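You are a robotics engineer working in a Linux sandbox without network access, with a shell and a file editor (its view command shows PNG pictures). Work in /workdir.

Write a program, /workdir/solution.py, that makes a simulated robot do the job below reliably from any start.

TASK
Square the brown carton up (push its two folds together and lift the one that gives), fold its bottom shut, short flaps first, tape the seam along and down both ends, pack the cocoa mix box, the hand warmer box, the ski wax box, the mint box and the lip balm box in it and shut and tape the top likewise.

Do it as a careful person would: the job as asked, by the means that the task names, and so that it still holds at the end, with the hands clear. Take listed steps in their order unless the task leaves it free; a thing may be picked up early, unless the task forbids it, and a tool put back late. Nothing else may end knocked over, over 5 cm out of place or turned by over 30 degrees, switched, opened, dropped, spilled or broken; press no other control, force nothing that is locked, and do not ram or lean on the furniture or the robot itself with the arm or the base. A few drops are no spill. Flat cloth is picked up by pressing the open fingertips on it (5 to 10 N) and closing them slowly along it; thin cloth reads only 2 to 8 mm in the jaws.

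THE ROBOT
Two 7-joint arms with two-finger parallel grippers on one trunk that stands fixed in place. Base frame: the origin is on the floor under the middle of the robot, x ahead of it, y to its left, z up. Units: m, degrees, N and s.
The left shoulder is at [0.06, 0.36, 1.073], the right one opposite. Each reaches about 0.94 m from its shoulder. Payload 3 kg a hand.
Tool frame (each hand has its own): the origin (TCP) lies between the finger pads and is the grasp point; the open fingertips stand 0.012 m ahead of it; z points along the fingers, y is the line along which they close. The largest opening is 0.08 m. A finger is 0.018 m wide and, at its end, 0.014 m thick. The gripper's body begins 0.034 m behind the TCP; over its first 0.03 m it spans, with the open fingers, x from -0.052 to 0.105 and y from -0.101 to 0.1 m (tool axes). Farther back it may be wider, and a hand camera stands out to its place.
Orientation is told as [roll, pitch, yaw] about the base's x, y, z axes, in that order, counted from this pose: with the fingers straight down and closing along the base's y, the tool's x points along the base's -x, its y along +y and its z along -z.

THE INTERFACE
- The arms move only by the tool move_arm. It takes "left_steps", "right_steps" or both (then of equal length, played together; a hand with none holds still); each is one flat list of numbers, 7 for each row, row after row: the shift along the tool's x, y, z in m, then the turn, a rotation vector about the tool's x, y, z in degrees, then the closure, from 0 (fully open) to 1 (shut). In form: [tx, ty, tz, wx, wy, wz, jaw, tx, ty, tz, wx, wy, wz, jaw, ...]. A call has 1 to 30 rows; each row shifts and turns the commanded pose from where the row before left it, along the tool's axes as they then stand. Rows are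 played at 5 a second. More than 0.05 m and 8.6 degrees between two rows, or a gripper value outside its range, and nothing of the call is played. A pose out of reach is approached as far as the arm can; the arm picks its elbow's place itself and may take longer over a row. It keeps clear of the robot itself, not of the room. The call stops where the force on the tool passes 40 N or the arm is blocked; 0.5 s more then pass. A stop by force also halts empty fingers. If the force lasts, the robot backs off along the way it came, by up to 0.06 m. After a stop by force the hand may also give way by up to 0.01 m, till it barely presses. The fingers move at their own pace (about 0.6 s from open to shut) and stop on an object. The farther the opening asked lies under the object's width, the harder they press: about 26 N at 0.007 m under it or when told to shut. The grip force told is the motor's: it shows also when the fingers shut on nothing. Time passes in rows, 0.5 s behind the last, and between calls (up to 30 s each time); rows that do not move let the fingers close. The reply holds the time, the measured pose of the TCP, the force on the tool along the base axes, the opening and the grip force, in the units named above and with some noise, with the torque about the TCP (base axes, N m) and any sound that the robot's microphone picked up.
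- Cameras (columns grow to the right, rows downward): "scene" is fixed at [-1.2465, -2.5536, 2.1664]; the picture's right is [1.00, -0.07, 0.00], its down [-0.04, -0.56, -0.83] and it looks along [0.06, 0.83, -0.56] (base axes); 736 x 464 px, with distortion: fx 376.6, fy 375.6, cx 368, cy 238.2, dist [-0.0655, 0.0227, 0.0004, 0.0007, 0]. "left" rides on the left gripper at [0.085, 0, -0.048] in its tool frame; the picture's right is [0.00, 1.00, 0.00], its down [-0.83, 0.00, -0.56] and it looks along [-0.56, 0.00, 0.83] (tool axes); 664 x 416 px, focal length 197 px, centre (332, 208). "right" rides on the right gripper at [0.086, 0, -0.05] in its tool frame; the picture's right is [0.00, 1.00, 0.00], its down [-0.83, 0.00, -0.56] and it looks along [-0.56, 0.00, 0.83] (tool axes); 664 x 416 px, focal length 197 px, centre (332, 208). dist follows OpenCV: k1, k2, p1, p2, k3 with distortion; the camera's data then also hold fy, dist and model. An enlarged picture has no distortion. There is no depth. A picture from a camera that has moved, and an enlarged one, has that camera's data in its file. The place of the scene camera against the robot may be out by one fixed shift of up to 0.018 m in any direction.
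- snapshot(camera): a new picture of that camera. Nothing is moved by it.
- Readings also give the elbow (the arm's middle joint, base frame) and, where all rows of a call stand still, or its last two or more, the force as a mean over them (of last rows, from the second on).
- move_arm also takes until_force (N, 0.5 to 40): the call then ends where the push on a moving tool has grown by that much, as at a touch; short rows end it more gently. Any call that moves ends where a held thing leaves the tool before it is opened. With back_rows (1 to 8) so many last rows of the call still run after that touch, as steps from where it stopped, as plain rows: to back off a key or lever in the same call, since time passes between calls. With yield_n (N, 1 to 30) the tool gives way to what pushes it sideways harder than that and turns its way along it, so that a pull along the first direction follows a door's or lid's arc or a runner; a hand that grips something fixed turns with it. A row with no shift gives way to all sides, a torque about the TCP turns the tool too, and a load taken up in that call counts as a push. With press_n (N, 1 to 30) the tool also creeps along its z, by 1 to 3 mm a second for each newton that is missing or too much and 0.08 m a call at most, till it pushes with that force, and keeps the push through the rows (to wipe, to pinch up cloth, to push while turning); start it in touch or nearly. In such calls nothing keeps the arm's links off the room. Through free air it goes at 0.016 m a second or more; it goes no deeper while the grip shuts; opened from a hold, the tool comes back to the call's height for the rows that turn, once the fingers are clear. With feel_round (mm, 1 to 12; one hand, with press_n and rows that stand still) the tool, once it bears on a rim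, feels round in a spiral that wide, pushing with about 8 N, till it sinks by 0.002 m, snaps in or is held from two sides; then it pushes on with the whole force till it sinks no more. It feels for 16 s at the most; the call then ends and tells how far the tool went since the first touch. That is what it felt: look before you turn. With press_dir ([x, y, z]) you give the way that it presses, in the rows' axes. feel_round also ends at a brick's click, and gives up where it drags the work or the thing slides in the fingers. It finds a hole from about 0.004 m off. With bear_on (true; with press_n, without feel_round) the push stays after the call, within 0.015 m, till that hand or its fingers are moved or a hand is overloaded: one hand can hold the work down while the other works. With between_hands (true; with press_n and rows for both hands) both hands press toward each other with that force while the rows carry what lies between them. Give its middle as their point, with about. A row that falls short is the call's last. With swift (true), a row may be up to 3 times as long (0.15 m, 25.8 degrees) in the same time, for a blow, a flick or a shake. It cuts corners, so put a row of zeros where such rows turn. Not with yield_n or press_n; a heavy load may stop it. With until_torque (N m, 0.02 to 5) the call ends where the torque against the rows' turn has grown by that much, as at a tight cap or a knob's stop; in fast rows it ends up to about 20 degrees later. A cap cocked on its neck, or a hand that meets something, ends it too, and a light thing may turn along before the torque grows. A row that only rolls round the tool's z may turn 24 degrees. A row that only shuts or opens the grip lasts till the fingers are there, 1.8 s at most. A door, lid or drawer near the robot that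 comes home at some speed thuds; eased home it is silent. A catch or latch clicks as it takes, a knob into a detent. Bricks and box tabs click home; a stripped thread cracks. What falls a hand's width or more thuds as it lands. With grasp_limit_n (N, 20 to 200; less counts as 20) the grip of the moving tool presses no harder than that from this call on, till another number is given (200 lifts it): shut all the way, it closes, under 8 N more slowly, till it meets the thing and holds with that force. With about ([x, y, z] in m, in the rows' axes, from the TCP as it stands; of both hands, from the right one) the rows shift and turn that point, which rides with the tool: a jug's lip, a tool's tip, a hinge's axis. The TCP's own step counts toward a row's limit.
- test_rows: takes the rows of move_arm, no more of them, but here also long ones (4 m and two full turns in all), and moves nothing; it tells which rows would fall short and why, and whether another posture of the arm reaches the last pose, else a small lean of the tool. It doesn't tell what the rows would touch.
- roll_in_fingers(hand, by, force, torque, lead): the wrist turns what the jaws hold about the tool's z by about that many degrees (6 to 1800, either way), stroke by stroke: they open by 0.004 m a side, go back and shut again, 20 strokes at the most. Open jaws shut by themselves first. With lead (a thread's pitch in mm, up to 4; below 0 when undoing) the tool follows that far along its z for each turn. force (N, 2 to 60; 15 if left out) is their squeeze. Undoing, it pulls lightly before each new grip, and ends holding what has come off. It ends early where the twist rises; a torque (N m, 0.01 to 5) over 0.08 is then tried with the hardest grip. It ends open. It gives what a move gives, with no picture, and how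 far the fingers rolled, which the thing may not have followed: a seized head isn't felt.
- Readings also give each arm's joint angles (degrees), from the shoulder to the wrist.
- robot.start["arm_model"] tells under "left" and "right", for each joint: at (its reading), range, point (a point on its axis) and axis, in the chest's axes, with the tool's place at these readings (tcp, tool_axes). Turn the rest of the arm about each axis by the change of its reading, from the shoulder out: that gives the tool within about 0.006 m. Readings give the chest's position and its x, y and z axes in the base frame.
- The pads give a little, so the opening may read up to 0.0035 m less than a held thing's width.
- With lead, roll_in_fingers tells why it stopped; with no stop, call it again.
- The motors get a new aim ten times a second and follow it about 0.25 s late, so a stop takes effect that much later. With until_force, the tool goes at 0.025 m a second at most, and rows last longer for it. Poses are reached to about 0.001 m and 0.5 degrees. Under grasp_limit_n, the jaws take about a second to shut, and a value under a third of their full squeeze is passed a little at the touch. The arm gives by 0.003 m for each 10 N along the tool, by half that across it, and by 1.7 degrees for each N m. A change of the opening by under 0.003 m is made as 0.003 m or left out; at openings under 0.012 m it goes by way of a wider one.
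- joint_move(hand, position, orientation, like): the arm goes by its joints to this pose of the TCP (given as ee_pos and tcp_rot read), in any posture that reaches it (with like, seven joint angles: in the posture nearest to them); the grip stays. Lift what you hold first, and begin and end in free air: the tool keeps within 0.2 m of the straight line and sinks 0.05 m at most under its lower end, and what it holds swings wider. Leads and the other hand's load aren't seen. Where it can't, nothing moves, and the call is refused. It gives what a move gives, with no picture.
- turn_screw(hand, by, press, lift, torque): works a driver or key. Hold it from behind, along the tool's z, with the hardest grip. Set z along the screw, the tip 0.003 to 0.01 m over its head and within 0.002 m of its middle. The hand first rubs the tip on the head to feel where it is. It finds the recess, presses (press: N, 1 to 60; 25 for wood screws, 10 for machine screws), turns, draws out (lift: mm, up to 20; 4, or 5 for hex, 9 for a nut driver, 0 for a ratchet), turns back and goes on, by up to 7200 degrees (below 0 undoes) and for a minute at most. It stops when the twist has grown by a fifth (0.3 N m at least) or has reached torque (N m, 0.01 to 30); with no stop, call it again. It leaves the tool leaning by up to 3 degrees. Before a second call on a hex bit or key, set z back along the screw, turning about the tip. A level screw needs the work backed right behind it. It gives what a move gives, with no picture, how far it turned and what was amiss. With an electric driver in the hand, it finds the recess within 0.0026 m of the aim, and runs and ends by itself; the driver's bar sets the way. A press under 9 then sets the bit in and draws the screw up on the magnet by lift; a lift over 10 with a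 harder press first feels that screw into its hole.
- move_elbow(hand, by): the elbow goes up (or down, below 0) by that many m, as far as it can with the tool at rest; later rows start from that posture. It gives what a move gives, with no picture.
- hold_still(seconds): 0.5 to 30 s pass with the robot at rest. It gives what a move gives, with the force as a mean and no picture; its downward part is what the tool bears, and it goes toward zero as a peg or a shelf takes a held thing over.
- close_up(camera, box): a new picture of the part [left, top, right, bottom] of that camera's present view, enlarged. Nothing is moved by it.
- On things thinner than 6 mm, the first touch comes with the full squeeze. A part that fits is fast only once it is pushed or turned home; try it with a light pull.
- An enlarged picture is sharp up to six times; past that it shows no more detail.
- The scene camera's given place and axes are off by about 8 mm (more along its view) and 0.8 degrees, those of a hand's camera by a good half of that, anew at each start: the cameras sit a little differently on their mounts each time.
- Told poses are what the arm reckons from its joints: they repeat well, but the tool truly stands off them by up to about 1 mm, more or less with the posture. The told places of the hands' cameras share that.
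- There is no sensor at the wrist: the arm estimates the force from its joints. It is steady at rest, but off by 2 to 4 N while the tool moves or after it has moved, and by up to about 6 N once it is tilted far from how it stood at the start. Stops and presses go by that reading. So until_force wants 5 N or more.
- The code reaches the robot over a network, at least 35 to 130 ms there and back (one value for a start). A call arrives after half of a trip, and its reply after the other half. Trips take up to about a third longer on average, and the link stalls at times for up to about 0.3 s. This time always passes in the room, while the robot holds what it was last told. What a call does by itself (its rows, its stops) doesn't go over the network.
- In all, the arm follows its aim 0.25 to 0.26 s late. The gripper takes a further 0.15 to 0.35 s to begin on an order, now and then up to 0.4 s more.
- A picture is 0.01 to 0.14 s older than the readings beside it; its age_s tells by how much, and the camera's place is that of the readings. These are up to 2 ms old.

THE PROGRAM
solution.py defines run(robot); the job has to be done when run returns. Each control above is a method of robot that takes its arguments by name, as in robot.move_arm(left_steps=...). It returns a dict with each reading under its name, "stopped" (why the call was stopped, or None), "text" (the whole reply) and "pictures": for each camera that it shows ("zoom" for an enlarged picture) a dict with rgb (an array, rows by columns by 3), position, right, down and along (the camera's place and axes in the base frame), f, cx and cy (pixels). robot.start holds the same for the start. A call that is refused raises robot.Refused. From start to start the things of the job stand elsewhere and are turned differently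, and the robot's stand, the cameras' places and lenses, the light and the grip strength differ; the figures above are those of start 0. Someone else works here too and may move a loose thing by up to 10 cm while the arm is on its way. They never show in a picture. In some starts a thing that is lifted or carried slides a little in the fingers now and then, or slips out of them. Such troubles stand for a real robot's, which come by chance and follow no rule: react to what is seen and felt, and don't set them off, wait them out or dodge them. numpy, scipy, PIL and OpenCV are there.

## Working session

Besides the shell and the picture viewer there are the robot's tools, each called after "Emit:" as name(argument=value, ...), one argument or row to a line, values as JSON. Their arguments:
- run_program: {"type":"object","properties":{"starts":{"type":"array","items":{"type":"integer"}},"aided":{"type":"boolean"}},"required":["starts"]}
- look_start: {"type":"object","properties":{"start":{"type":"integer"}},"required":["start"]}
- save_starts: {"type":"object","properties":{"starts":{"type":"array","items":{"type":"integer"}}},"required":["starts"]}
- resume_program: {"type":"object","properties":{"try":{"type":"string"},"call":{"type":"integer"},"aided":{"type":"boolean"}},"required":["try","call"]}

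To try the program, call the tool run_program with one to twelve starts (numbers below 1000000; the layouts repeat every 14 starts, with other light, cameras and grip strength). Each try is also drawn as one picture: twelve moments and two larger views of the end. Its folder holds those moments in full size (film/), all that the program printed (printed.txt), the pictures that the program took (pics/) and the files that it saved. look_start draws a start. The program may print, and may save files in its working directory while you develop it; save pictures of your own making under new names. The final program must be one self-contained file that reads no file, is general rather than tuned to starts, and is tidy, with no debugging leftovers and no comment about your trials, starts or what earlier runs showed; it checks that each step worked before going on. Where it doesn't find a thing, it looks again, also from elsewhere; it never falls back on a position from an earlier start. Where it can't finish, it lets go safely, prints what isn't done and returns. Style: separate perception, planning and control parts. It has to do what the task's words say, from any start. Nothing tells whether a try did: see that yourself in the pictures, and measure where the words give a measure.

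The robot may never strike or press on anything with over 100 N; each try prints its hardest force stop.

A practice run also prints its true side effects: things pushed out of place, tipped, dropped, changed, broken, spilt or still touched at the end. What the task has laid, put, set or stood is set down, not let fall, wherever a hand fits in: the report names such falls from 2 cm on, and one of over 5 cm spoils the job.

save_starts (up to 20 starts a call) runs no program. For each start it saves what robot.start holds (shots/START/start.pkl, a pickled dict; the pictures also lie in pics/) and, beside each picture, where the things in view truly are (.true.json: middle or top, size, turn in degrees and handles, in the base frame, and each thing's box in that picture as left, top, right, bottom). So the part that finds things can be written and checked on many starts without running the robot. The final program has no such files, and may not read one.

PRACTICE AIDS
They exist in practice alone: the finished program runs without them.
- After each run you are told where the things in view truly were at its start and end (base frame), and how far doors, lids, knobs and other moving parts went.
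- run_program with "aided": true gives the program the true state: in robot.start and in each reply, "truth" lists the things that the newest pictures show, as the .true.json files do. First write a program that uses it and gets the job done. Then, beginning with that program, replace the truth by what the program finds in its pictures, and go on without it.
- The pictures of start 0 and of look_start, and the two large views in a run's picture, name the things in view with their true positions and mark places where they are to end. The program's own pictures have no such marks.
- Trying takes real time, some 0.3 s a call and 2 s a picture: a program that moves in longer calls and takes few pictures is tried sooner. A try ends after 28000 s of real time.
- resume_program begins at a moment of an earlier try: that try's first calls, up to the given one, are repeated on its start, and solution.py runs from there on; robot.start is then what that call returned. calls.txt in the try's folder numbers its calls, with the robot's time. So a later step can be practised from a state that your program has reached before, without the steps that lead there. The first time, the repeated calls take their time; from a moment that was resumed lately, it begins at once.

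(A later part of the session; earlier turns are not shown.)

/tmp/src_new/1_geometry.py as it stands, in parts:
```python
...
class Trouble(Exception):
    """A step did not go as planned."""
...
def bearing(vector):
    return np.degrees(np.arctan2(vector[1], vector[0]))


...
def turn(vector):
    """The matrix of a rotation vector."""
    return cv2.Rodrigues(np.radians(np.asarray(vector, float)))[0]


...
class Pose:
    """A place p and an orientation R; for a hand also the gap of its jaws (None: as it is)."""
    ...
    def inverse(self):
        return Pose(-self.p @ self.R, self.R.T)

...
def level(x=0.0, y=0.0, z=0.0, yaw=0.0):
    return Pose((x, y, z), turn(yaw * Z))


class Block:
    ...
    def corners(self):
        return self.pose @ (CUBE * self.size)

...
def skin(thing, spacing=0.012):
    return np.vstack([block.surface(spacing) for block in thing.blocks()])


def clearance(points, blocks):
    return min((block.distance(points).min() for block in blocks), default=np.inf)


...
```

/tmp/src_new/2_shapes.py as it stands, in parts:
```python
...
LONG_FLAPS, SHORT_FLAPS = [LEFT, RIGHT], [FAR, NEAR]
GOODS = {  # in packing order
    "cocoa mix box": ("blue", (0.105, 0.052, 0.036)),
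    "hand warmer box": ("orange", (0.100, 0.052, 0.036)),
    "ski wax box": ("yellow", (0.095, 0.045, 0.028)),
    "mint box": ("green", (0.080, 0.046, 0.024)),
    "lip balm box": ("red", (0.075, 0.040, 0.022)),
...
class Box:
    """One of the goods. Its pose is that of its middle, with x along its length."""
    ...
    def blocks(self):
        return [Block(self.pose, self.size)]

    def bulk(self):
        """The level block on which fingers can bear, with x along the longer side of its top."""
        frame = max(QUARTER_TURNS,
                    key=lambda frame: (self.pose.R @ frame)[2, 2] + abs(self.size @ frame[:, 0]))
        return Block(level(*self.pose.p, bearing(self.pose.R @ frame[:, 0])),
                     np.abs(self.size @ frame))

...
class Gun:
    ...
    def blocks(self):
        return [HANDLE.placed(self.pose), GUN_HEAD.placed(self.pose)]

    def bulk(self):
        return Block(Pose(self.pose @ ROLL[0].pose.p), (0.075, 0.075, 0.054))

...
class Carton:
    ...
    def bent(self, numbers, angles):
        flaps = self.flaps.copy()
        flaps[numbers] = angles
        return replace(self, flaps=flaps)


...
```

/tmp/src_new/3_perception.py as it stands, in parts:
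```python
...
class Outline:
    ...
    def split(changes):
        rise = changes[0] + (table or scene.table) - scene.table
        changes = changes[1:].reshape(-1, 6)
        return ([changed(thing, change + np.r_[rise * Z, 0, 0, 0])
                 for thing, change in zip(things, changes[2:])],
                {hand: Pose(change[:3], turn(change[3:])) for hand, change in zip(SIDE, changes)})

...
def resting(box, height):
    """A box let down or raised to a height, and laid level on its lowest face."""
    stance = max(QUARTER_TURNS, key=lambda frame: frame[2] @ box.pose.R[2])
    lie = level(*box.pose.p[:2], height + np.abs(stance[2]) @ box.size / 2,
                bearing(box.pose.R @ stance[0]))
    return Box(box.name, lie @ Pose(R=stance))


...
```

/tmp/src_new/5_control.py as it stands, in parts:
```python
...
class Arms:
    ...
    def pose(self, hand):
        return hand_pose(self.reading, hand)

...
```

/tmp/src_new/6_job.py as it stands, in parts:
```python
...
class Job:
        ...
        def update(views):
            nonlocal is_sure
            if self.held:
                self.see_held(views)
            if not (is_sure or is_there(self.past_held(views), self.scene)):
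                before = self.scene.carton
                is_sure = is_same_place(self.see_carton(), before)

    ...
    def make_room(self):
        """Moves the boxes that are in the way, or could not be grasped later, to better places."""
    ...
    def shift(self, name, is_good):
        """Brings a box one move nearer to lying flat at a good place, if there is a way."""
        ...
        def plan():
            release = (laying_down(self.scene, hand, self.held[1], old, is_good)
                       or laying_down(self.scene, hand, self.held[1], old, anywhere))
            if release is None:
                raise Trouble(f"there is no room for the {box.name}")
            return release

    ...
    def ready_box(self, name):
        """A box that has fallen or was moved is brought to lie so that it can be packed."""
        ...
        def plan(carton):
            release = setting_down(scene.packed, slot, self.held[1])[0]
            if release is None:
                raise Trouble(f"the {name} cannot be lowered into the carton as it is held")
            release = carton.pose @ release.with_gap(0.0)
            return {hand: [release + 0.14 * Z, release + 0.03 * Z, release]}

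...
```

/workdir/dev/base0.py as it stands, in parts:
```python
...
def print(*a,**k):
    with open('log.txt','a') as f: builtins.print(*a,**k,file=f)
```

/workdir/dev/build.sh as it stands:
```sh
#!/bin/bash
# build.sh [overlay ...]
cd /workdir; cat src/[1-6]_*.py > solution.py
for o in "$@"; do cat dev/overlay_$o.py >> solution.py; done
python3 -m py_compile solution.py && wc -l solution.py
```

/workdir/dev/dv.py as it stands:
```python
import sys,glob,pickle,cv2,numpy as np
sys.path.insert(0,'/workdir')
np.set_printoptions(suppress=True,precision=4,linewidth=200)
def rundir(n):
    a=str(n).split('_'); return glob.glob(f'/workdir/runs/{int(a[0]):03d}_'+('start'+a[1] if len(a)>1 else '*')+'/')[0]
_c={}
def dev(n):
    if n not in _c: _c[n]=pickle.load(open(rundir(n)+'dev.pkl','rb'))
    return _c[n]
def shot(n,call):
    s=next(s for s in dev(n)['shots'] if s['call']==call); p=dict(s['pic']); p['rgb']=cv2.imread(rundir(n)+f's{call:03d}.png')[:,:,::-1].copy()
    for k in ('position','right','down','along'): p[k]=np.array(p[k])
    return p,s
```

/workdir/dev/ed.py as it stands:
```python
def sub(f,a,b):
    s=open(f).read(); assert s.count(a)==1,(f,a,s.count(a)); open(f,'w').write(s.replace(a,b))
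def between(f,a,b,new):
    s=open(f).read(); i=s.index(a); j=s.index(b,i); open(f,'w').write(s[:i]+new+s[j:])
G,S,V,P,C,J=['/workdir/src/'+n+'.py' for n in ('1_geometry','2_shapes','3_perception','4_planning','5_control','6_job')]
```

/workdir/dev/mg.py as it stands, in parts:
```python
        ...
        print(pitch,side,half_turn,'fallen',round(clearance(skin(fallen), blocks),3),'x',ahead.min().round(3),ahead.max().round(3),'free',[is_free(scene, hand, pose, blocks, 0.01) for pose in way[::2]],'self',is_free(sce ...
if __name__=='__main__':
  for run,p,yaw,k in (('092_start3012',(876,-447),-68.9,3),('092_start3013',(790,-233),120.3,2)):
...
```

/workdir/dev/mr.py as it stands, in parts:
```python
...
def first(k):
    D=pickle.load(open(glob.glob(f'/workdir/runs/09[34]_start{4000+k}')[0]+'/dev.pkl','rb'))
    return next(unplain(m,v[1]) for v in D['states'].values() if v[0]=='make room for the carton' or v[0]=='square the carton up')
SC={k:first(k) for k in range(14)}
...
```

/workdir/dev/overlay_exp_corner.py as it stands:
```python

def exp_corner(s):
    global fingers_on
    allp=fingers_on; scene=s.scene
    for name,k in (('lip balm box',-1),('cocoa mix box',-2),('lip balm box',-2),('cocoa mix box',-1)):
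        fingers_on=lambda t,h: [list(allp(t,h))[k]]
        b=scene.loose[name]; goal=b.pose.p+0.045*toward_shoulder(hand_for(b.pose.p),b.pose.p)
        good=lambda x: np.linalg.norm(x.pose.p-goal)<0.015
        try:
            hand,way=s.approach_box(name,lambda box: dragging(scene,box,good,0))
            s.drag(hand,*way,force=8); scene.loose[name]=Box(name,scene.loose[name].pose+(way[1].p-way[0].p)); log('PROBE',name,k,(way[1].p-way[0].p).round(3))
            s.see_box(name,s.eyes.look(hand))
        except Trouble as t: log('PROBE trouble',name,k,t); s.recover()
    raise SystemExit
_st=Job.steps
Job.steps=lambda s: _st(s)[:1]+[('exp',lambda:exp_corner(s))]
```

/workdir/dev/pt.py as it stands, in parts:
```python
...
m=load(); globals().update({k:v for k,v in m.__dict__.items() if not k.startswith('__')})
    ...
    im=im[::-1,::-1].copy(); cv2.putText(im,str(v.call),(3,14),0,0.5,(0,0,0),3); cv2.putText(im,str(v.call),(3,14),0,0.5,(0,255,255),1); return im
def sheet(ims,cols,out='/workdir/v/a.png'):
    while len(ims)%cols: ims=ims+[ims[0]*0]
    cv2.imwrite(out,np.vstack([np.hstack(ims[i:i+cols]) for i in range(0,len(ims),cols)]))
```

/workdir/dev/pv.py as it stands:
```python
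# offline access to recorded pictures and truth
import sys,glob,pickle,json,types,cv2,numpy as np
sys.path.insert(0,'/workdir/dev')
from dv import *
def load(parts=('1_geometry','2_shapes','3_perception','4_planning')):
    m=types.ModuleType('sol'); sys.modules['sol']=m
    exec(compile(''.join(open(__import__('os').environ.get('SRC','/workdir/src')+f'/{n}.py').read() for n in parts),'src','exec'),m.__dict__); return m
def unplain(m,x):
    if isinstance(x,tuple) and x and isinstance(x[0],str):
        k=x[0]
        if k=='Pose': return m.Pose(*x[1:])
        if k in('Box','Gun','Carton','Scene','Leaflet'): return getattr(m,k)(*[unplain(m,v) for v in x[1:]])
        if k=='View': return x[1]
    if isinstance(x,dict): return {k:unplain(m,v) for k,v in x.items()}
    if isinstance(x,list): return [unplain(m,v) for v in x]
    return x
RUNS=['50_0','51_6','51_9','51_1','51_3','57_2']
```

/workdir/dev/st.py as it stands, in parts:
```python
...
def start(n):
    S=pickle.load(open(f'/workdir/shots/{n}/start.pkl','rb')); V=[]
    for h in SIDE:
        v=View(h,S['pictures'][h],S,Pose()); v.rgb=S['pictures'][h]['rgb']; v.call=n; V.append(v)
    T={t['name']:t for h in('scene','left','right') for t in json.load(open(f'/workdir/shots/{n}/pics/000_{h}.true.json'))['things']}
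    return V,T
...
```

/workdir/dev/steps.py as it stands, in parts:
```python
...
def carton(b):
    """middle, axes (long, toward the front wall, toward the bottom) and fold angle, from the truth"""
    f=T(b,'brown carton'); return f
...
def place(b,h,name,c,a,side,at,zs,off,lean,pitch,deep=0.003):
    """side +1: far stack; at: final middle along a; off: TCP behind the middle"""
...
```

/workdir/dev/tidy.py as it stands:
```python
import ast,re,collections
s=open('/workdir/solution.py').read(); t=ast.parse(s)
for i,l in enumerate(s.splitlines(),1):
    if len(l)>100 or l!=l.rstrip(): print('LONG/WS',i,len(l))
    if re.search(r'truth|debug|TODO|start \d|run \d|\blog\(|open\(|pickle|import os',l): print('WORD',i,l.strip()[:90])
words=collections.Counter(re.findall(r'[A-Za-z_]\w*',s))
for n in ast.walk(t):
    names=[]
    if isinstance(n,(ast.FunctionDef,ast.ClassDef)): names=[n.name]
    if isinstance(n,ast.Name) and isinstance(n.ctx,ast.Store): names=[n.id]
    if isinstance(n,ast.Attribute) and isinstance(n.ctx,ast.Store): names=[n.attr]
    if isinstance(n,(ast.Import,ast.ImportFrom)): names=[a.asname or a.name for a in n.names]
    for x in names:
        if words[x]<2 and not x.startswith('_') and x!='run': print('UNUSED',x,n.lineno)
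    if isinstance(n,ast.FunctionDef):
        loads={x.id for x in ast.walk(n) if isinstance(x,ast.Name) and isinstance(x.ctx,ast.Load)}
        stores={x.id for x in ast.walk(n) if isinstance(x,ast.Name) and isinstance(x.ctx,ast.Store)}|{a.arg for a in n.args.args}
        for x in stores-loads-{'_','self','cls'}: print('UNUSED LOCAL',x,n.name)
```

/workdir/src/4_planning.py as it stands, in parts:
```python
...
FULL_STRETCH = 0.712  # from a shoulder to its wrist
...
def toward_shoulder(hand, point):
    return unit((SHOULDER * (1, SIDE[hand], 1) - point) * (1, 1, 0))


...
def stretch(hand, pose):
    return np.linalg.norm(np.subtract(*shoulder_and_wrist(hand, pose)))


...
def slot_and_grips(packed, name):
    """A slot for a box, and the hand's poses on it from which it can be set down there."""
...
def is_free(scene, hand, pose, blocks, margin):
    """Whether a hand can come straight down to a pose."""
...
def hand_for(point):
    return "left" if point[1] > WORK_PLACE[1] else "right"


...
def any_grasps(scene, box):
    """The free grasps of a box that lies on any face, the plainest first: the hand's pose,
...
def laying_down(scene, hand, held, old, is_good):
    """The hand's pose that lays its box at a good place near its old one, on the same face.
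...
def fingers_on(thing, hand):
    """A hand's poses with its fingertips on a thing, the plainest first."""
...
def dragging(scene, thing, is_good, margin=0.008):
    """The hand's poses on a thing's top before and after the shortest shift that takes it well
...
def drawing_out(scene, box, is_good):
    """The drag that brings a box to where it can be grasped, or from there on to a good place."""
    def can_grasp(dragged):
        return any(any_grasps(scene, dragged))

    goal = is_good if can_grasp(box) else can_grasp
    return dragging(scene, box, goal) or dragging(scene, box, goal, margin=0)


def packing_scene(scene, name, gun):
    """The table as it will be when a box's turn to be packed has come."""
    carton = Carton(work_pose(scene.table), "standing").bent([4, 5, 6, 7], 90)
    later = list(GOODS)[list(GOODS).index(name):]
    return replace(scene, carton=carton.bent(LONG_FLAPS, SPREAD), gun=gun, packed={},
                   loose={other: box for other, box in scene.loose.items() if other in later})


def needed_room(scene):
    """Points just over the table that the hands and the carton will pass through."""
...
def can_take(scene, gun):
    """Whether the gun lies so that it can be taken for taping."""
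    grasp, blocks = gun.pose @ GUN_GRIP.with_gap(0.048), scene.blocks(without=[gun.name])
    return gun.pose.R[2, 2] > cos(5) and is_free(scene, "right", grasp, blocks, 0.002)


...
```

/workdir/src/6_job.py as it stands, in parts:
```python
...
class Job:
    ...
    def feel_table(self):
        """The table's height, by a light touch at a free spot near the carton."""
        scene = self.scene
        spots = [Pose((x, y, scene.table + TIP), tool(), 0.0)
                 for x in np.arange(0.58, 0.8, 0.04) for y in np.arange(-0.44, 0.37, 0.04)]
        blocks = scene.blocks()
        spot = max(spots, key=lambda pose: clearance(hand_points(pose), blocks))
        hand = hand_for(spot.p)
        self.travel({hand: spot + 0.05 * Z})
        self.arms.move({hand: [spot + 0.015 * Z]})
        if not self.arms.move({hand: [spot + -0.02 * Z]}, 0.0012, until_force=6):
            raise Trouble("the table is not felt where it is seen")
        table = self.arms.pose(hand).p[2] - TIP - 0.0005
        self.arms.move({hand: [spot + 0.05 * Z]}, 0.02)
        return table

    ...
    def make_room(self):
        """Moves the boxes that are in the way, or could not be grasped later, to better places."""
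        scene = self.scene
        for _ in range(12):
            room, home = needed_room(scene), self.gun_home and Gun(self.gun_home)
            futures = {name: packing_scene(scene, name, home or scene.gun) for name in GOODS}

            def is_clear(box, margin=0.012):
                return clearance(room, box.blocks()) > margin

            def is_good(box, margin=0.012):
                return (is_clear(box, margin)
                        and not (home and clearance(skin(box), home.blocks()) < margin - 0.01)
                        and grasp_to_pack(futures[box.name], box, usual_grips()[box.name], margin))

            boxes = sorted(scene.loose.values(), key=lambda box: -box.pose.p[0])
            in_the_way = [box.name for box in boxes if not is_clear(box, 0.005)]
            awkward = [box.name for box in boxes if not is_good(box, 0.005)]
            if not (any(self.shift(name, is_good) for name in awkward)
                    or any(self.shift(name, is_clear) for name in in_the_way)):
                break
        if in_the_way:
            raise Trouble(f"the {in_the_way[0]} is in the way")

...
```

```bash
cd /workdir; python3 - <<'E'
s=open('dev/overlay_exp_corner.py').read()
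s=s.replace("    global fingers_on\n","    global fingers_on,in_reach\n    in_reach=lambda h,p: stretch(h,p)<FULL_STRETCH\n")
s=s.replace("(('lip balm box',-1),('cocoa mix box',-2),('lip balm box',-2),('cocoa mix box',-1))","(('lip balm box',-1),('cocoa mix box',-2),('cocoa mix box',-1))")
open('dev/overlay_exp_corner.py','w').write(s)
E
cd dev; cat > t10.py <<'E'
exec(open('mr.py').read().split('rng=')[0])
m.in_reach=lambda h,p: stretch(h,p)<FULL_STRETCH; allp=m.fingers_on
for k in (1,2,5,8):
  S=SC[k]
  for name,j in (('lip balm box',-1),('cocoa mix box',-2),('cocoa mix box',-1)):
    m.fingers_on=lambda t,h: [list(allp(t,h))[j]]
    b=S.loose[name]; hand=hand_for(b.pose.p)
    goal=b.pose.p+0.045*toward_shoulder(hand,b.pose.p); good=lambda x: np.linalg.norm(x.pose.p-goal)<0.015
    print(k,name,j,bool(dragging(S,b,good,0)),end='; ')
E
python3 t10.py; ./build.sh log check exp_corner
```

```text
1 lip balm box -1 False; 1 cocoa mix box -2 True; 1 cocoa mix box -1 True; 2 lip balm box -1 True; 2 cocoa mix box -2 True; 2 cocoa mix box -1 True; 5 lip balm box -1 False; 5 cocoa mix box -2 False; 5 cocoa mix box -1 True; 8 lip balm box -1 False; 8 cocoa mix box -2 False; 8 cocoa mix box -1 True; 2663 solution.py
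```

Emit:
run_program(
  starts=[4002],
  aided=true,
)

```text
start 4002: the program ran to its end; ended at 96 s after 45 calls; force stops 0; side effects: none; picture: runs/096_start4002/film.png
truly, at the start (base frame, m): cocoa mix box middle [0.89, 0.273, 0.758], turned 105.0 degrees; brown carton inside top [0.686, -0.006, 0.818], turned -112.0 degrees; hand warmer box middle [0.656, 0.341, 0.758], turned 40.0 degrees; ski wax box middle [0.691, 0.203, 0.754], turned 26.0 degrees; mint box middle [0.601, -0.346, 0.752], turned -3.0 degrees; lip balm box middle [0.907, -0.228, 0.751], turned -169.0 degrees; brown carton right bottom flap middle [0.579, -0.163, 0.744], turned to -0.0 degrees (shut 90.0, open 0.0); brown carton back bottom flap middle [0.589, -0.129, 0.751], turned to 0.0 degrees (shut 90.0, open 0.0); brown carton back wall middle [0.671, -0.162, 0.751], turned to 178.0 degrees (shut 90.0, open 0.0); brown carton left bottom flap middle [0.661, 0.041, 0.748], turned to 0.0 degrees (shut 90.0, open 0.0); brown carton back top flap middle [0.754, -0.195, 0.751], turned to 0.0 degrees (shut 90.0, open 0.0); brown carton front bottom flap middle [0.645, 0.01, 0.742], turned to 0.0 degrees (shut 90.0, open 0.0); brown carton left wall middle [0.74, 0.01, 0.748], turned to 2.0 degrees (shut 90.0, open 0.0)
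truly, at the end (base frame, m): brown carton middle [0.727, -0.023, 0.742], turned -112.0 degrees; cocoa mix box middle [0.809, 0.281, 0.758], turned 107.0 degrees; brown carton inside top [0.686, -0.006, 0.818], turned -112.0 degrees; hand warmer box middle [0.656, 0.341, 0.758], turned 40.0 degrees; ski wax box middle [0.691, 0.203, 0.754], turned 26.0 degrees; mint box middle [0.601, -0.346, 0.752], turned -3.0 degrees; lip balm box middle [0.865, -0.228, 0.751], turned -170.0 degrees; brown carton left bottom flap middle [0.661, 0.041, 0.748], turned to 0.0 degrees (shut 90.0, open 0.0); brown carton left wall middle [0.74, 0.01, 0.748], turned to 2.0 degrees (shut 90.0, open 0.0); brown carton front bottom flap middle [0.645, 0.01, 0.742], turned to 0.0 degrees (shut 90.0, open 0.0); brown carton left top flap middle [0.819, -0.022, 0.748], turned to 0.0 degrees (shut 90.0, open 0.0); brown carton front top flap middle [0.81, -0.056, 0.742], turned to 0.0 degrees (shut 90.0, open 0.0); red tape gun middle [0.78, -0.477, 0.769], turned -5.0 degrees; brown carton right wall middle [0.658, -0.195, 0.744], turned to 2.0 degrees (shut 90.0, open 0.0); brown carton right bottom flap middle [0.579, -0.163, 0.744], turned to -0.0 degrees (shut 90.0, open 0.0); leaflet middle [1.086, 0.036, 0.873], turned -90.0 degrees
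truly, parts that move: brown carton right bottom flap turns from 90 (shut) to 0 (open) degrees: -0 at the start, -0 to -0 on the way, -0 at the end; brown carton back bottom flap turns from 90 (shut) to 0 (open) degrees: 0 at the start, 0 to 0 on the way, 0 at the end; brown carton back wall turns from 90 (shut) to 0 (open) degrees: 178 at the start, 178 to 178 on the way, 178 at the end; brown carton left bottom flap turns from 90 (shut) to 0 (open) degrees: 0 at the start, 0 to 0 on the way, 0 at the end; brown carton back top flap turns from 90 (shut) to 0 (open) degrees: 0 at the start, 0 to 0 on the way, 0 at the end; brown carton front bottom flap turns from 90 (shut) to 0 (open) degrees: 0 at the start, 0 to 0 on the way, 0 at the end; brown carton left wall turns from 90 (shut) to 0 (open) degrees: 2 at the start, 2 to 2 on the way, 2 at the end; brown carton left top flap turns from 90 (shut) to 0 (open) degrees: 0 at the start, 0 to 0 on the way, 0 at the end
```

```bash
cd /workdir; sed -n '/== exp/,$p' runs/096*/log.txt | grep "PROBE\|see box\|drag" | cut -c1-130 | head -30
```

```text
(no output)
```

```bash
cd /workdir; cp -r src bak/src_18a; cat dev/mock.py
```

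```text
# A kinematic stand-in for the robot, to catch slips of the pen before a real run. Perception is replaced by "what is expected".
import sys,os,pickle,re,numpy as np,tempfile
from scipy.spatial.transform import Rotation as Rot
src=open('/workdir/solution.py').read(); os.chdir(tempfile.mkdtemp()); g={'__name__':'sol'}; import types; m=types.ModuleType('sol'); sys.modules['sol']=m; g=m.__dict__; exec(compile(src,'solution.py','exec'),g)
import glob
LAY=int(sys.argv[1]) if sys.argv[1:] else 6; D=pickle.load(open('/workdir/dev/scenes.pkl','rb'))[LAY]
def unplain(x):
    if isinstance(x,tuple) and x and isinstance(x[0],str):
        k=x[0]
        if k=='Pose': return g['Pose'](*x[1:])
        if k in('Box','Gun','Carton','Scene','Leaflet'): return g[k](*[unplain(v) for v in x[1:]])
    if isinstance(x,dict): return {k:unplain(v) for k,v in x.items()}
    return x
scene0=unplain(D[0]); LEAF=g['Leaflet'](g['Pose'](D[1],D[2])); NEAR={}; ACT=[]; import traceback
class Robot:
    class Refused(Exception): pass
    def __init__(s):
        s.start=pickle.load(open('/workdir/shots/6/start.pkl','rb')); s.r={k:v for k,v in s.start.items() if k!='pictures'}; s.n=0
    def reply(s,**k): return {**s.r,'stopped':None,'text':'heard: rip, rip, rip, rip','pictures':{},**k}
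    def move_arm(s,**k):
        for h in ('left','right'):
            if h+'_steps' not in k: continue
            rows=np.reshape(k[h+'_steps'],(-1,7)); assert len(rows)<=30
            p=np.array(s.r[h+'_ee_pos']); R=Rot.from_euler('xyz',s.r[h+'_tcp_rot'],degrees=True).as_matrix()@g['DOWN']
            for r in rows:
                assert np.linalg.norm(r[:3])<=0.05 and np.linalg.norm(r[3:6])<=8.6 and 0<=r[6]<=1,r
                p=p+R@r[:3]; R=R@Rot.from_rotvec(r[3:6],degrees=True).as_matrix()
                if p[0]>0.62:
                    po=g['Pose'](p,R,0.08*(1-r[6])); pts=g['hand_points'](po); H=JOB[0].held
                    if H and H[0]==h: pts=np.vstack([pts,po@np.vstack([b.surface(0.03) for _,b in H[1].parts()])])
                    who=[x.name for x in traceback.extract_stack() if x.name not in('move','move_arm','call','guide','grip','press','press_roller')][-1]; NEAR[who]=min(NEAR.get(who,1),g['clearance'](pts,LEAF.blocks()))
            s.r[h+'_ee_pos']=p.tolist(); s.r[h+'_tcp_rot']=Rot.from_matrix(R@g['DOWN']).as_euler('xyz',degrees=True).tolist(); s.r[h+'_grip_width']=0.08*(1-r[6])
            q=list(s.r[h+'_joint angles']); q[6]=g['SIDE'][h]*g['wrist_twist'](h,R); s.n+=1; q[0]=70*(s.n%40==0) or q[0]; s.r[h+'_joint angles']=q
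        return s.reply(stopped='as much as was asked' if k.get('until_force',12)!=12 else None)
    def hold_still(s,seconds): return s.reply()
    def joint_move(s,hand,position,orientation,like): s.r[hand+'_joint angles']=list(like); return s.reply()
    def snapshot(s,camera): return dict(stopped=None,text='',pictures={camera:dict(s.start['pictures'][camera])})
def calib(v,s,t=None): return (g['replace'](scene0,loose=dict(scene0.loose)) if t else g['Scene'](0.74,scene0.carton)),{h:g['Pose']() for h in g['SIDE']}
g.update(find_flat_carton=lambda v,t:scene0.carton,calibrated=calib,find_carton=lambda v,s,b=():s.carton,is_there=lambda v,s:True,is_taped=lambda v,c:True,find_box=lambda v,n,s:s.loose.get(n) or scene0.loose[n],find_gun=lambda v,s:s.gun or scene0.gun,find_held=lambda v,t,p:t)
g['Job'].is_holding=lambda s:True; g['find_leaflet']=lambda v,t:LEAF; JOB=[]
def spy(n):
    f=getattr(g['Job'],n)
    def call(s,*a,**k):
        JOB[:]=[s]
        if n!='survey': ACT.append(n[:4]+':'+str(a[0])[:3])
        return f(s,*a,**k)
    setattr(g['Job'],n,call)
for n in ('survey','drag','take_box','push_over'): spy(n)
g['run'](Robot()); print('mock done',LAY,' '.join(ACT[:-5]),{k:round(v*1000) for k,v in NEAR.items() if v<0.02}); os.system('tail -4 log.txt 2>/dev/null| cut -c1-200')
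```

```bash
cd /workdir/dev; cat > mc3.py <<'E'
# Monte Carlo over the room-making logic, with one box moved or fallen at the start.  mc3.py mode seed count
from pv import *
import time,glob,collections
m=load(('1_geometry','2_shapes','3_perception','4_planning','5_control','6_job')); globals().update({k:v for k,v in m.__dict__.items() if not k.startswith('__')})
def first(k):
    D=pickle.load(open(glob.glob(f'/workdir/runs/09[34]_start{4000+k}')[0]+'/dev.pkl','rb'))
    return next(unplain(m,v[1]) for v in D['states'].values() if v[0] in('make room for the carton','square the carton up'))
SC={k:first(k) for k in range(14)}
class K(Job):
    def __init__(s,scene): s.scene=scene; s.gun_home=None; s.did=''; s.eyes=s
    def look(s,*a): return []
    def see_box(s,*a): pass
    def approach_box(s,name,plan): s.name=name; return hand_for(s.scene.loose[name].pose.p),plan(s.scene.loose[name])
    def push_over(s,hand,way):
        S=s.scene; b=S.loose[s.name]; e=level(*b.pose.p[:2],S.table,bearing(way[-1].p-way[0].p))@Pose(b.size[2]/2*X)
        S.loose[s.name]=resting(Box(s.name,e@Pose(R=turn(90*Y))@e.inverse()@b.pose),S.table); s.did+='t'
    def drag(s,*a,**k): s.did+='d'
    def take_box(s,name,plan):
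        hand,(grasp,held)=s.approach_box(name,plan); s.held=hand,held; s.scene.loose[name]=Box(name,grasp@held.pose)
    def lay_box_down(s,good):
        hand,b=s.held; S=s.scene; r=laying_down(S,hand,b,S.loose[b.name].pose,good); S.loose[b.name]=resting(Box(b.name,r@b.pose),S.table); s.did+='m'
    def raise_flaps(s): s.scene.carton=s.scene.carton.bent(LONG_FLAPS,5); s.did+='R'
def sample(mode,seed):
    rng=np.random.default_rng(seed)
    while True:
        k=rng.integers(14); S=SC[k]; S=replace(S,loose=dict(S.loose),packed={}); name=list(GOODS)[rng.integers(5)]; b=S.loose[name]
        p=b.pose.p+rng.uniform(0.05*(mode=='moved'),0.1)*turn(rng.uniform(0,360)*Z)@X
        if mode=='moved': b=Box(name,Pose(p,b.pose.R))
        else: b=resting(Box(name,level(*p,rng.uniform(0,360))@Pose(R=[np.eye(3),turn(90*X),turn(90*Y)][rng.choice(3,p=(.5,.4,.1))])),S.table)
        if clearance(skin(b,0.005),S.blocks(without=[name]))>0.003 and b.pose.p[0]>0.55 and b.pose.p[1]<0.44:
            S.loose[name]=b; return k,S,name
def play(S):
    J=K(S); stage='room'
    try:
        J.make_room(); J.did+='|'; stage='gun'
        S.carton=packing_scene(S,'cocoa mix box',S.gun).carton.bent(LONG_FLAPS,0)
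        if not can_take(S,S.gun): raise Trouble('gun blocked')
        stage='room2'; J.make_room(); J.did+='|'
        for n,(_,size) in GOODS.items():
            stage=n; S.carton=S.carton.bent(LONG_FLAPS,-73); J.ready_box(n); S.packed[n]=Box(n,slot_and_grips(S.packed,n)[0]+size[2]/2*Z); del S.loose[n]
    except Trouble as t: return J.did,f'{stage}: {t}'
    return J.did,None
if __name__=='__main__':
    mode,s0,n=sys.argv[1],int(sys.argv[2]),int(sys.argv[3]); T=[]; L=[]
    for seed in (range(s0,s0+n) if len(sys.argv)<5 else map(int,sys.argv[4:])):
        k,S,name=sample(mode,seed); b=S.loose[name]; t0=time.process_time(); did,bad=play(S); T.append(time.process_time()-t0); L.append(len(did)-2)
        if bad or len(did)>12: print(seed,'lay',k,name[:4],(b.pose.p[:2]*1000).round().astype(int),round(b.bulk().pose.yaw),'fes'[int(np.abs(b.pose.R[2])[::-1].argmax())],did,bad,flush=True)
    print(mode,n,'moves',np.percentile(L,[50,90,100]),'t',np.percentile(T,[50,90,100]).round(1))
E
(OMP_NUM_THREADS=1 timeout 560 python3 mc3.py moved 0 25 > /tmp/a.txt 2>&1) & (OMP_NUM_THREADS=1 timeout 560 python3 mc3.py slip 0 25 > /tmp/b.txt 2>&1); wait; cat /tmp/a.txt /tmp/b.txt
```

```text
moved 25 moves [3. 4. 5.] t [ 8.5 13.9 15.1]
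slip 25 moves [3. 4. 6.] t [ 8.2 11.8 15.4]
```

```bash
cd /workdir/dev; (OMP_NUM_THREADS=1 python3 mc3.py moved 25 250 > /tmp/a.txt 2>&1) & (OMP_NUM_THREADS=1 python3 mc3.py slip 25 250 > /tmp/b.txt 2>&1); wait; cat /tmp/a.txt /tmp/b.txt
```

```text
Still running in the background as job /tmp/bash_jobs.1000/72aee4b6f5f9 (pid 17872).
```

```bash
sleep 120; cat /tmp/a.txt /tmp/b.txt
```

```text
149 lay 7 coco [947 116] 70 f mm||R cocoa mix box: the cocoa mix box cannot be handled where it lies
216 lay 12 lip  [ 777 -347] -169 f m room: the lip balm box is in the way
```

```bash
cd /workdir/dev; cat > t12.py <<'E'
from mc3 import *
k,S,name=sample(sys.argv[1],int(sys.argv[2])); print(play(S))
im=np.full((700,1300,3),255,np.uint8); px=lambda p:(int(560-p[1]*1000),int(1150-p[0]*1000))
for b in S.blocks():
    c=cv2.convexHull(np.array([px(p) for p in b.corners()],np.int32)); cv2.polylines(im,[c],True,(0,0,0),1)
for p in needed_room(S):
    if p[2]<S.table+0.04: cv2.circle(im,px(p),1,(0,0,255),-1)
for n,b in S.loose.items(): cv2.putText(im,n[:4],px(b.pose.p),0,0.45,(255,0,0))
cv2.imwrite('/workdir/v/a.png',cv2.resize(im,None,fx=.7,fy=.7,interpolation=cv2.INTER_AREA))
b=S.loose[name]; hand=hand_for(b.pose.p); bl=S.blocks(without=[name])
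print('grasps',len(list(any_grasps(S,b))),'touch',sum(bool(is_free(S,hand,p,bl,0)) for p in fingers_on(b,hand)))
E
python3 t12.py moved 216; sed -n '/^def any_grasps/,/^def toppling/p' ../src/4_planning.py; cat /tmp/a.txt /tmp/b.txt
```

```text
('mmm||', None)
def any_grasps(scene, box):
    """The free grasps of a box that lies on any face, the plainest first: the hand's pose,
    and the box in its tool frame once the jaws have turned it into line."""
    blocks, options = scene.blocks(without=[box.name]), []
    for frame in QUARTER_TURNS:
        length, width, height = np.abs(box.size @ frame)
        if (box.pose.R @ frame)[2, 2] < 0.7 or width > FULL_GAP - PICK_PLAY:
            continue
        for end, pitch, askew in product((0, 1, -1), range(-45, 46, 15), (0, 13, -13, 25, -25)):
            spot = (end * max(length / 2 - 0.016, 0), 0, height / 2 - GRASP_DEPTH)
            span = (width + 2 * FINGER_HALF * abs(sin(askew))) / cos(askew)
            gap = min(span + PICK_PLAY, FULL_GAP)
            grasp, grip = (Pose(R=frame) @ Pose(spot, tool(yaw, pitch), gap) for yaw in (askew, 0))
            options.append((20 * abs(end) + abs(pitch) + 3 * abs(askew), box.pose @ grasp, grip))
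    for _, grasp, grip in sorted(options, key=lambda option: option[0]):
        if (is_free(scene, hand_for(box.pose.p), grasp, blocks, 0.005)
                and clearance(grasp @ palm_points(), box.blocks()) > 0.005):
            yield grasp, Box(box.name, grip.inverse())


def laying_down(scene, hand, held, old, is_good):
    """The hand's pose that lays its box at a good place near its old one, on the same face.
    A box that does not lie flat is stood where it can be pushed over to such a place."""
    stance = max(QUARTER_TURNS, key=lambda frame: frame[2] @ old.R[2])
    gap = np.abs(held.pose.R[1]) @ held.size + PICK_PLAY
    blocks = scene.blocks(without=[held.name])
    faces = Block(Pose(), held.size).surface(0.012)
    (near, far), (right, left) = WORK_AREA
    places = [level(x, y, scene.table + np.abs(stance[2]) @ held.size / 2, yaw) @ Pose(R=stance)
              for x in np.arange(near + 0.035, far - 0.08, 0.025)
              for y in np.arange(right, left, 0.025) if hand_for((x, y)) == hand
              for yaw in range(0, 360, 30)]
    grip = held.pose.inverse().with_gap(min(gap, FULL_GAP))
    rise = max(scene.table + 0.003 - hand_points(places[0] @ grip)[:, 2].min(), 0)
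    for place in sorted(places, key=lambda pose: np.linalg.norm(pose.p - old.p)):
        box, points, release = Box(held.name, place), place @ faces, place @ grip + rise * Z
        if (points[:, 0].min() > near and in_reach(hand, release)
                and all(clearance(points + up * Z, blocks) > 0.02 for up in (0, 0.05, 0.1))
                and is_free(scene, hand, release, blocks, 0.008)
                and (is_good(box) if box.lies_flat() else toppling(scene, box, is_good))):
            return release
    return None


def grasp_to_move(scene, box, is_good):
    """A grasp from which a box can be laid down at a good place, or None."""
    hand = hand_for(box.pose.p)
    return next(((grasp, held) for grasp, held in islice(any_grasps(scene, box), 6)
                 if laying_down(scene, hand, held, grasp @ held.pose, is_good)), None)


def toppling(scene, thing, is_good=anywhere):
149 lay 7 coco [947 116] 70 f mm||R cocoa mix box: the cocoa mix box cannot be handled where it lies
216 lay 12 lip  [ 777 -347] -169 f m room: the lip balm box is in the wayTraceback (most recent call last):
  File "/workdir/dev/t12.py", line 10, in <module>
    b=S.loose[name]; hand=hand_for(b.pose.p); bl=S.blocks(without=[name])
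      ~~~~~~~^^^^^^
KeyError: 'ski wax box'
```

View /workdir/v/a.png

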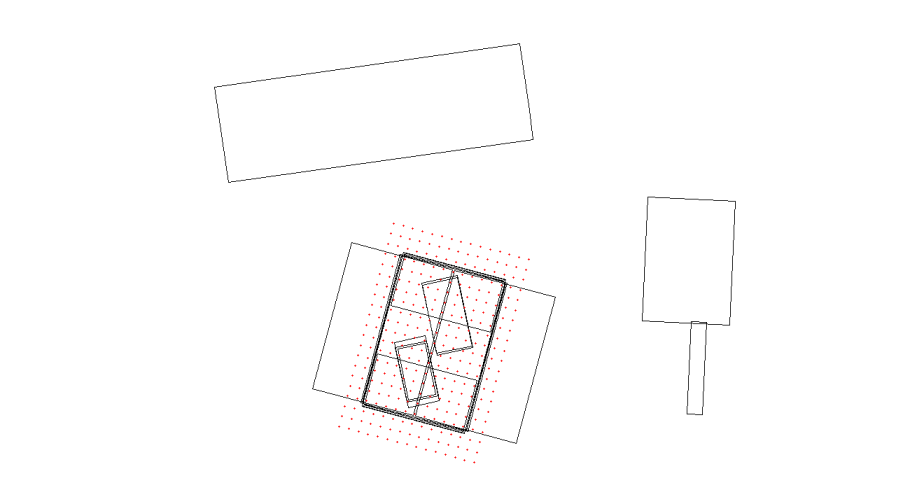

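```bash
cd /workdir/dev; python3 t12.py slip 216; cat /tmp/a.txt; echo; cat /tmp/b.txt
```

```text
('m', 'room: the lip balm box is in the way')
grasps 0 touch 82
272 lay 12 mint [ 749 -398] -176 f mmdddddddddd room: the mint box is in the way
moved 250 moves [ 3.  4. 10.] t [  8.2  13.4 105.4]

149 lay 7 coco [947 116] 70 f mm||R cocoa mix box: the cocoa mix box cannot be handled where it lies
216 lay 12 lip  [ 777 -347] -169 f m room: the lip balm box is in the way
```

View /workdir/v/a.png

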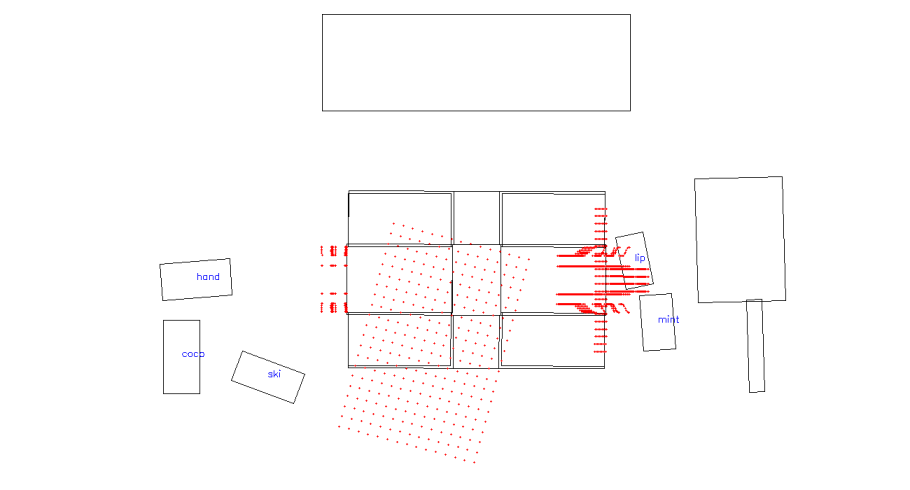

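```bash
cd /workdir; python3 - <<'E'
import sys; sys.path.insert(0,'dev')
from ed import *
sub(P,'''    """The drag that brings a box to where it can be grasped, or from there on to a good place."""
    def can_grasp(dragged):
        return any(any_grasps(scene, dragged))

    goal = is_good if can_grasp(box) else can_grasp
    return dragging(scene, box, goal) or dragging(scene, box, goal, margin=0)
''','''    """The drag that brings a box to where it can be grasped, or else to a good place."""
    def can_grasp(dragged):
        return any(any_grasps(scene, dragged))

    goals = [is_good] if can_grasp(box) else [can_grasp, is_good]
    drags = (dragging(scene, box, goal, margin) for goal in goals for margin in (0.008, 0))
    return next(filter(None, drags), None)
''')
sub(J,'''        scene = self.scene
        for _ in range(12):
''','''        scene, set_aside = self.scene, []
        for _ in range(12):
''')
sub(J,'''            if not (any(self.shift(name, is_good) for name in awkward)
                    or any(self.shift(name, is_clear) for name in in_the_way)):
                break
''','''            if any(self.shift(name, is_good) for name in awkward if name not in set_aside):
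                continue
            moved = next((name for name in in_the_way if self.shift(name, is_clear)), None)
            if moved is None:
                break
            set_aside.append(moved)
''')
E
cd dev; (python3 mc3.py slip 0 1 216 149; python3 t12.py slip 216 2>&1 | head -1) & (python3 mc3.py moved 0 1 272;  python3 t12.py moved 272 2>&1 | head -1); wait; cat /tmp/b.txt; python3 t12.py slip 149
```

```text
moved 1 moves [6. 6. 6.] t [44.3 44.3 44.3]
('mmdd|dm|', None)
149 lay 7 coco [947 116] 70 f mm||R cocoa mix box: the cocoa mix box cannot be handled where it lies
slip 1 moves [3. 3. 3.] t [ 93.1 162.5 179.8]
('md|d|', None)
149 lay 7 coco [947 116] 70 f mm||R cocoa mix box: the cocoa mix box cannot be handled where it lies
216 lay 12 lip  [ 777 -347] -169 f m room: the lip balm box is in the way
('mm||R', 'cocoa mix box: the cocoa mix box cannot be handled where it lies')
grasps 0 touch 0
```

View /workdir/v/a.png

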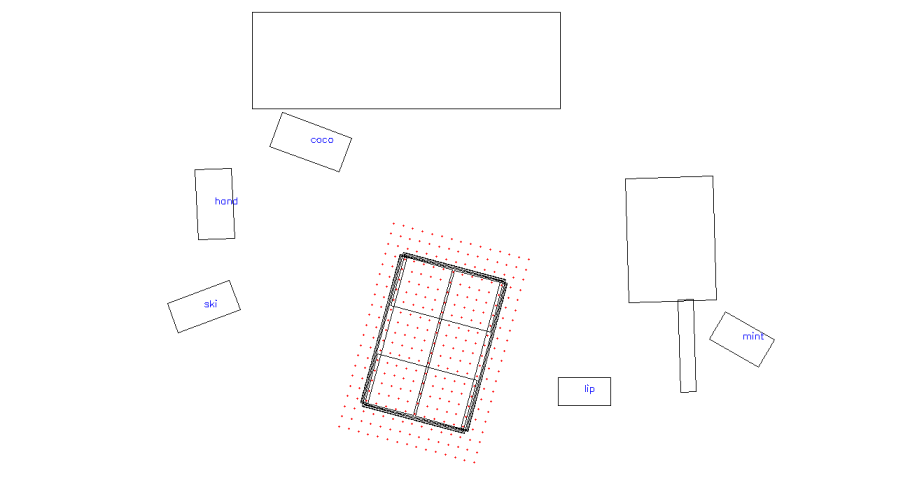

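```bash
cd /workdir; pkill -f mc3.py; dev/build.sh log check; (for i in 0 2 4 6 8 10 12; do python3 dev/mock.py $i 2>&1 | grep -E "Not done|mock done|Error|Trying"; done) & (for i in 1 3 5 7 9 11 13; do python3 dev/mock.py $i 2>&1 | grep -E "Not done|mock done|Error|Trying"; done); wait; dev/build.sh; python3 dev/tidy.py; awk 'length>100' solution.py | wc -l; cp -r src bak/src_18b; dev/build.sh log check
```

```text
2650 solution.py
mock done 0 drag:rig take:lip take:min take:ski {'drag': 14, 'descend': 11, 'take_hold': 11}
mock done 1 take:lip take:ski take:min {}
mock done 2 take:coc take:lip take:min {'tape_far_wall': 10}
mock done 3 take:coc take:min take:lip {}
mock done 4 take:coc take:min {}
mock done 5 take:coc take:min {}
mock done 6 drag:rig take:lip take:min {'descend': 9, 'take_hold': 9}
mock done 7 take:lip take:ski take:min {}
mock done 9 drag:lef take:coc take:ski take:min {}
mock done 8 take:lip take:coc {}
mock done 10 take:ski {}
mock done 11 take:coc take:min {'travel': 16, 'approach': 16, 'descend': 10, 'take_hold': 10}
mock done 13  {}
mock done 12 take:lip take:coc {}
2499 solution.py
WORD 348 def is_open(self):
WORD 1987 if scene.carton.is_open() and is_inside(inside):
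UNUSED LOCAL thing anywhere
0
2650 solution.py
```

```bash
cd /workdir; diff -r src bak/src_18b && echo same; dev/build.sh; wc -l solution.py; python3 dev/tidy.py; python3 -c "import ast;ast.parse(open('solution.py').read())"; tail -5 /tmp/a.txt
```

```text
same
2499 solution.py
2499 solution.py
WORD 348 def is_open(self):
WORD 1987 if scene.carton.is_open() and is_inside(inside):
UNUSED LOCAL thing anywhere
272 lay 12 mint [ 749 -398] -176 f mmdddddddddd room: the mint box is in the way
moved 250 moves [ 3.  4. 10.] t [  8.2  13.4 105.4]
```

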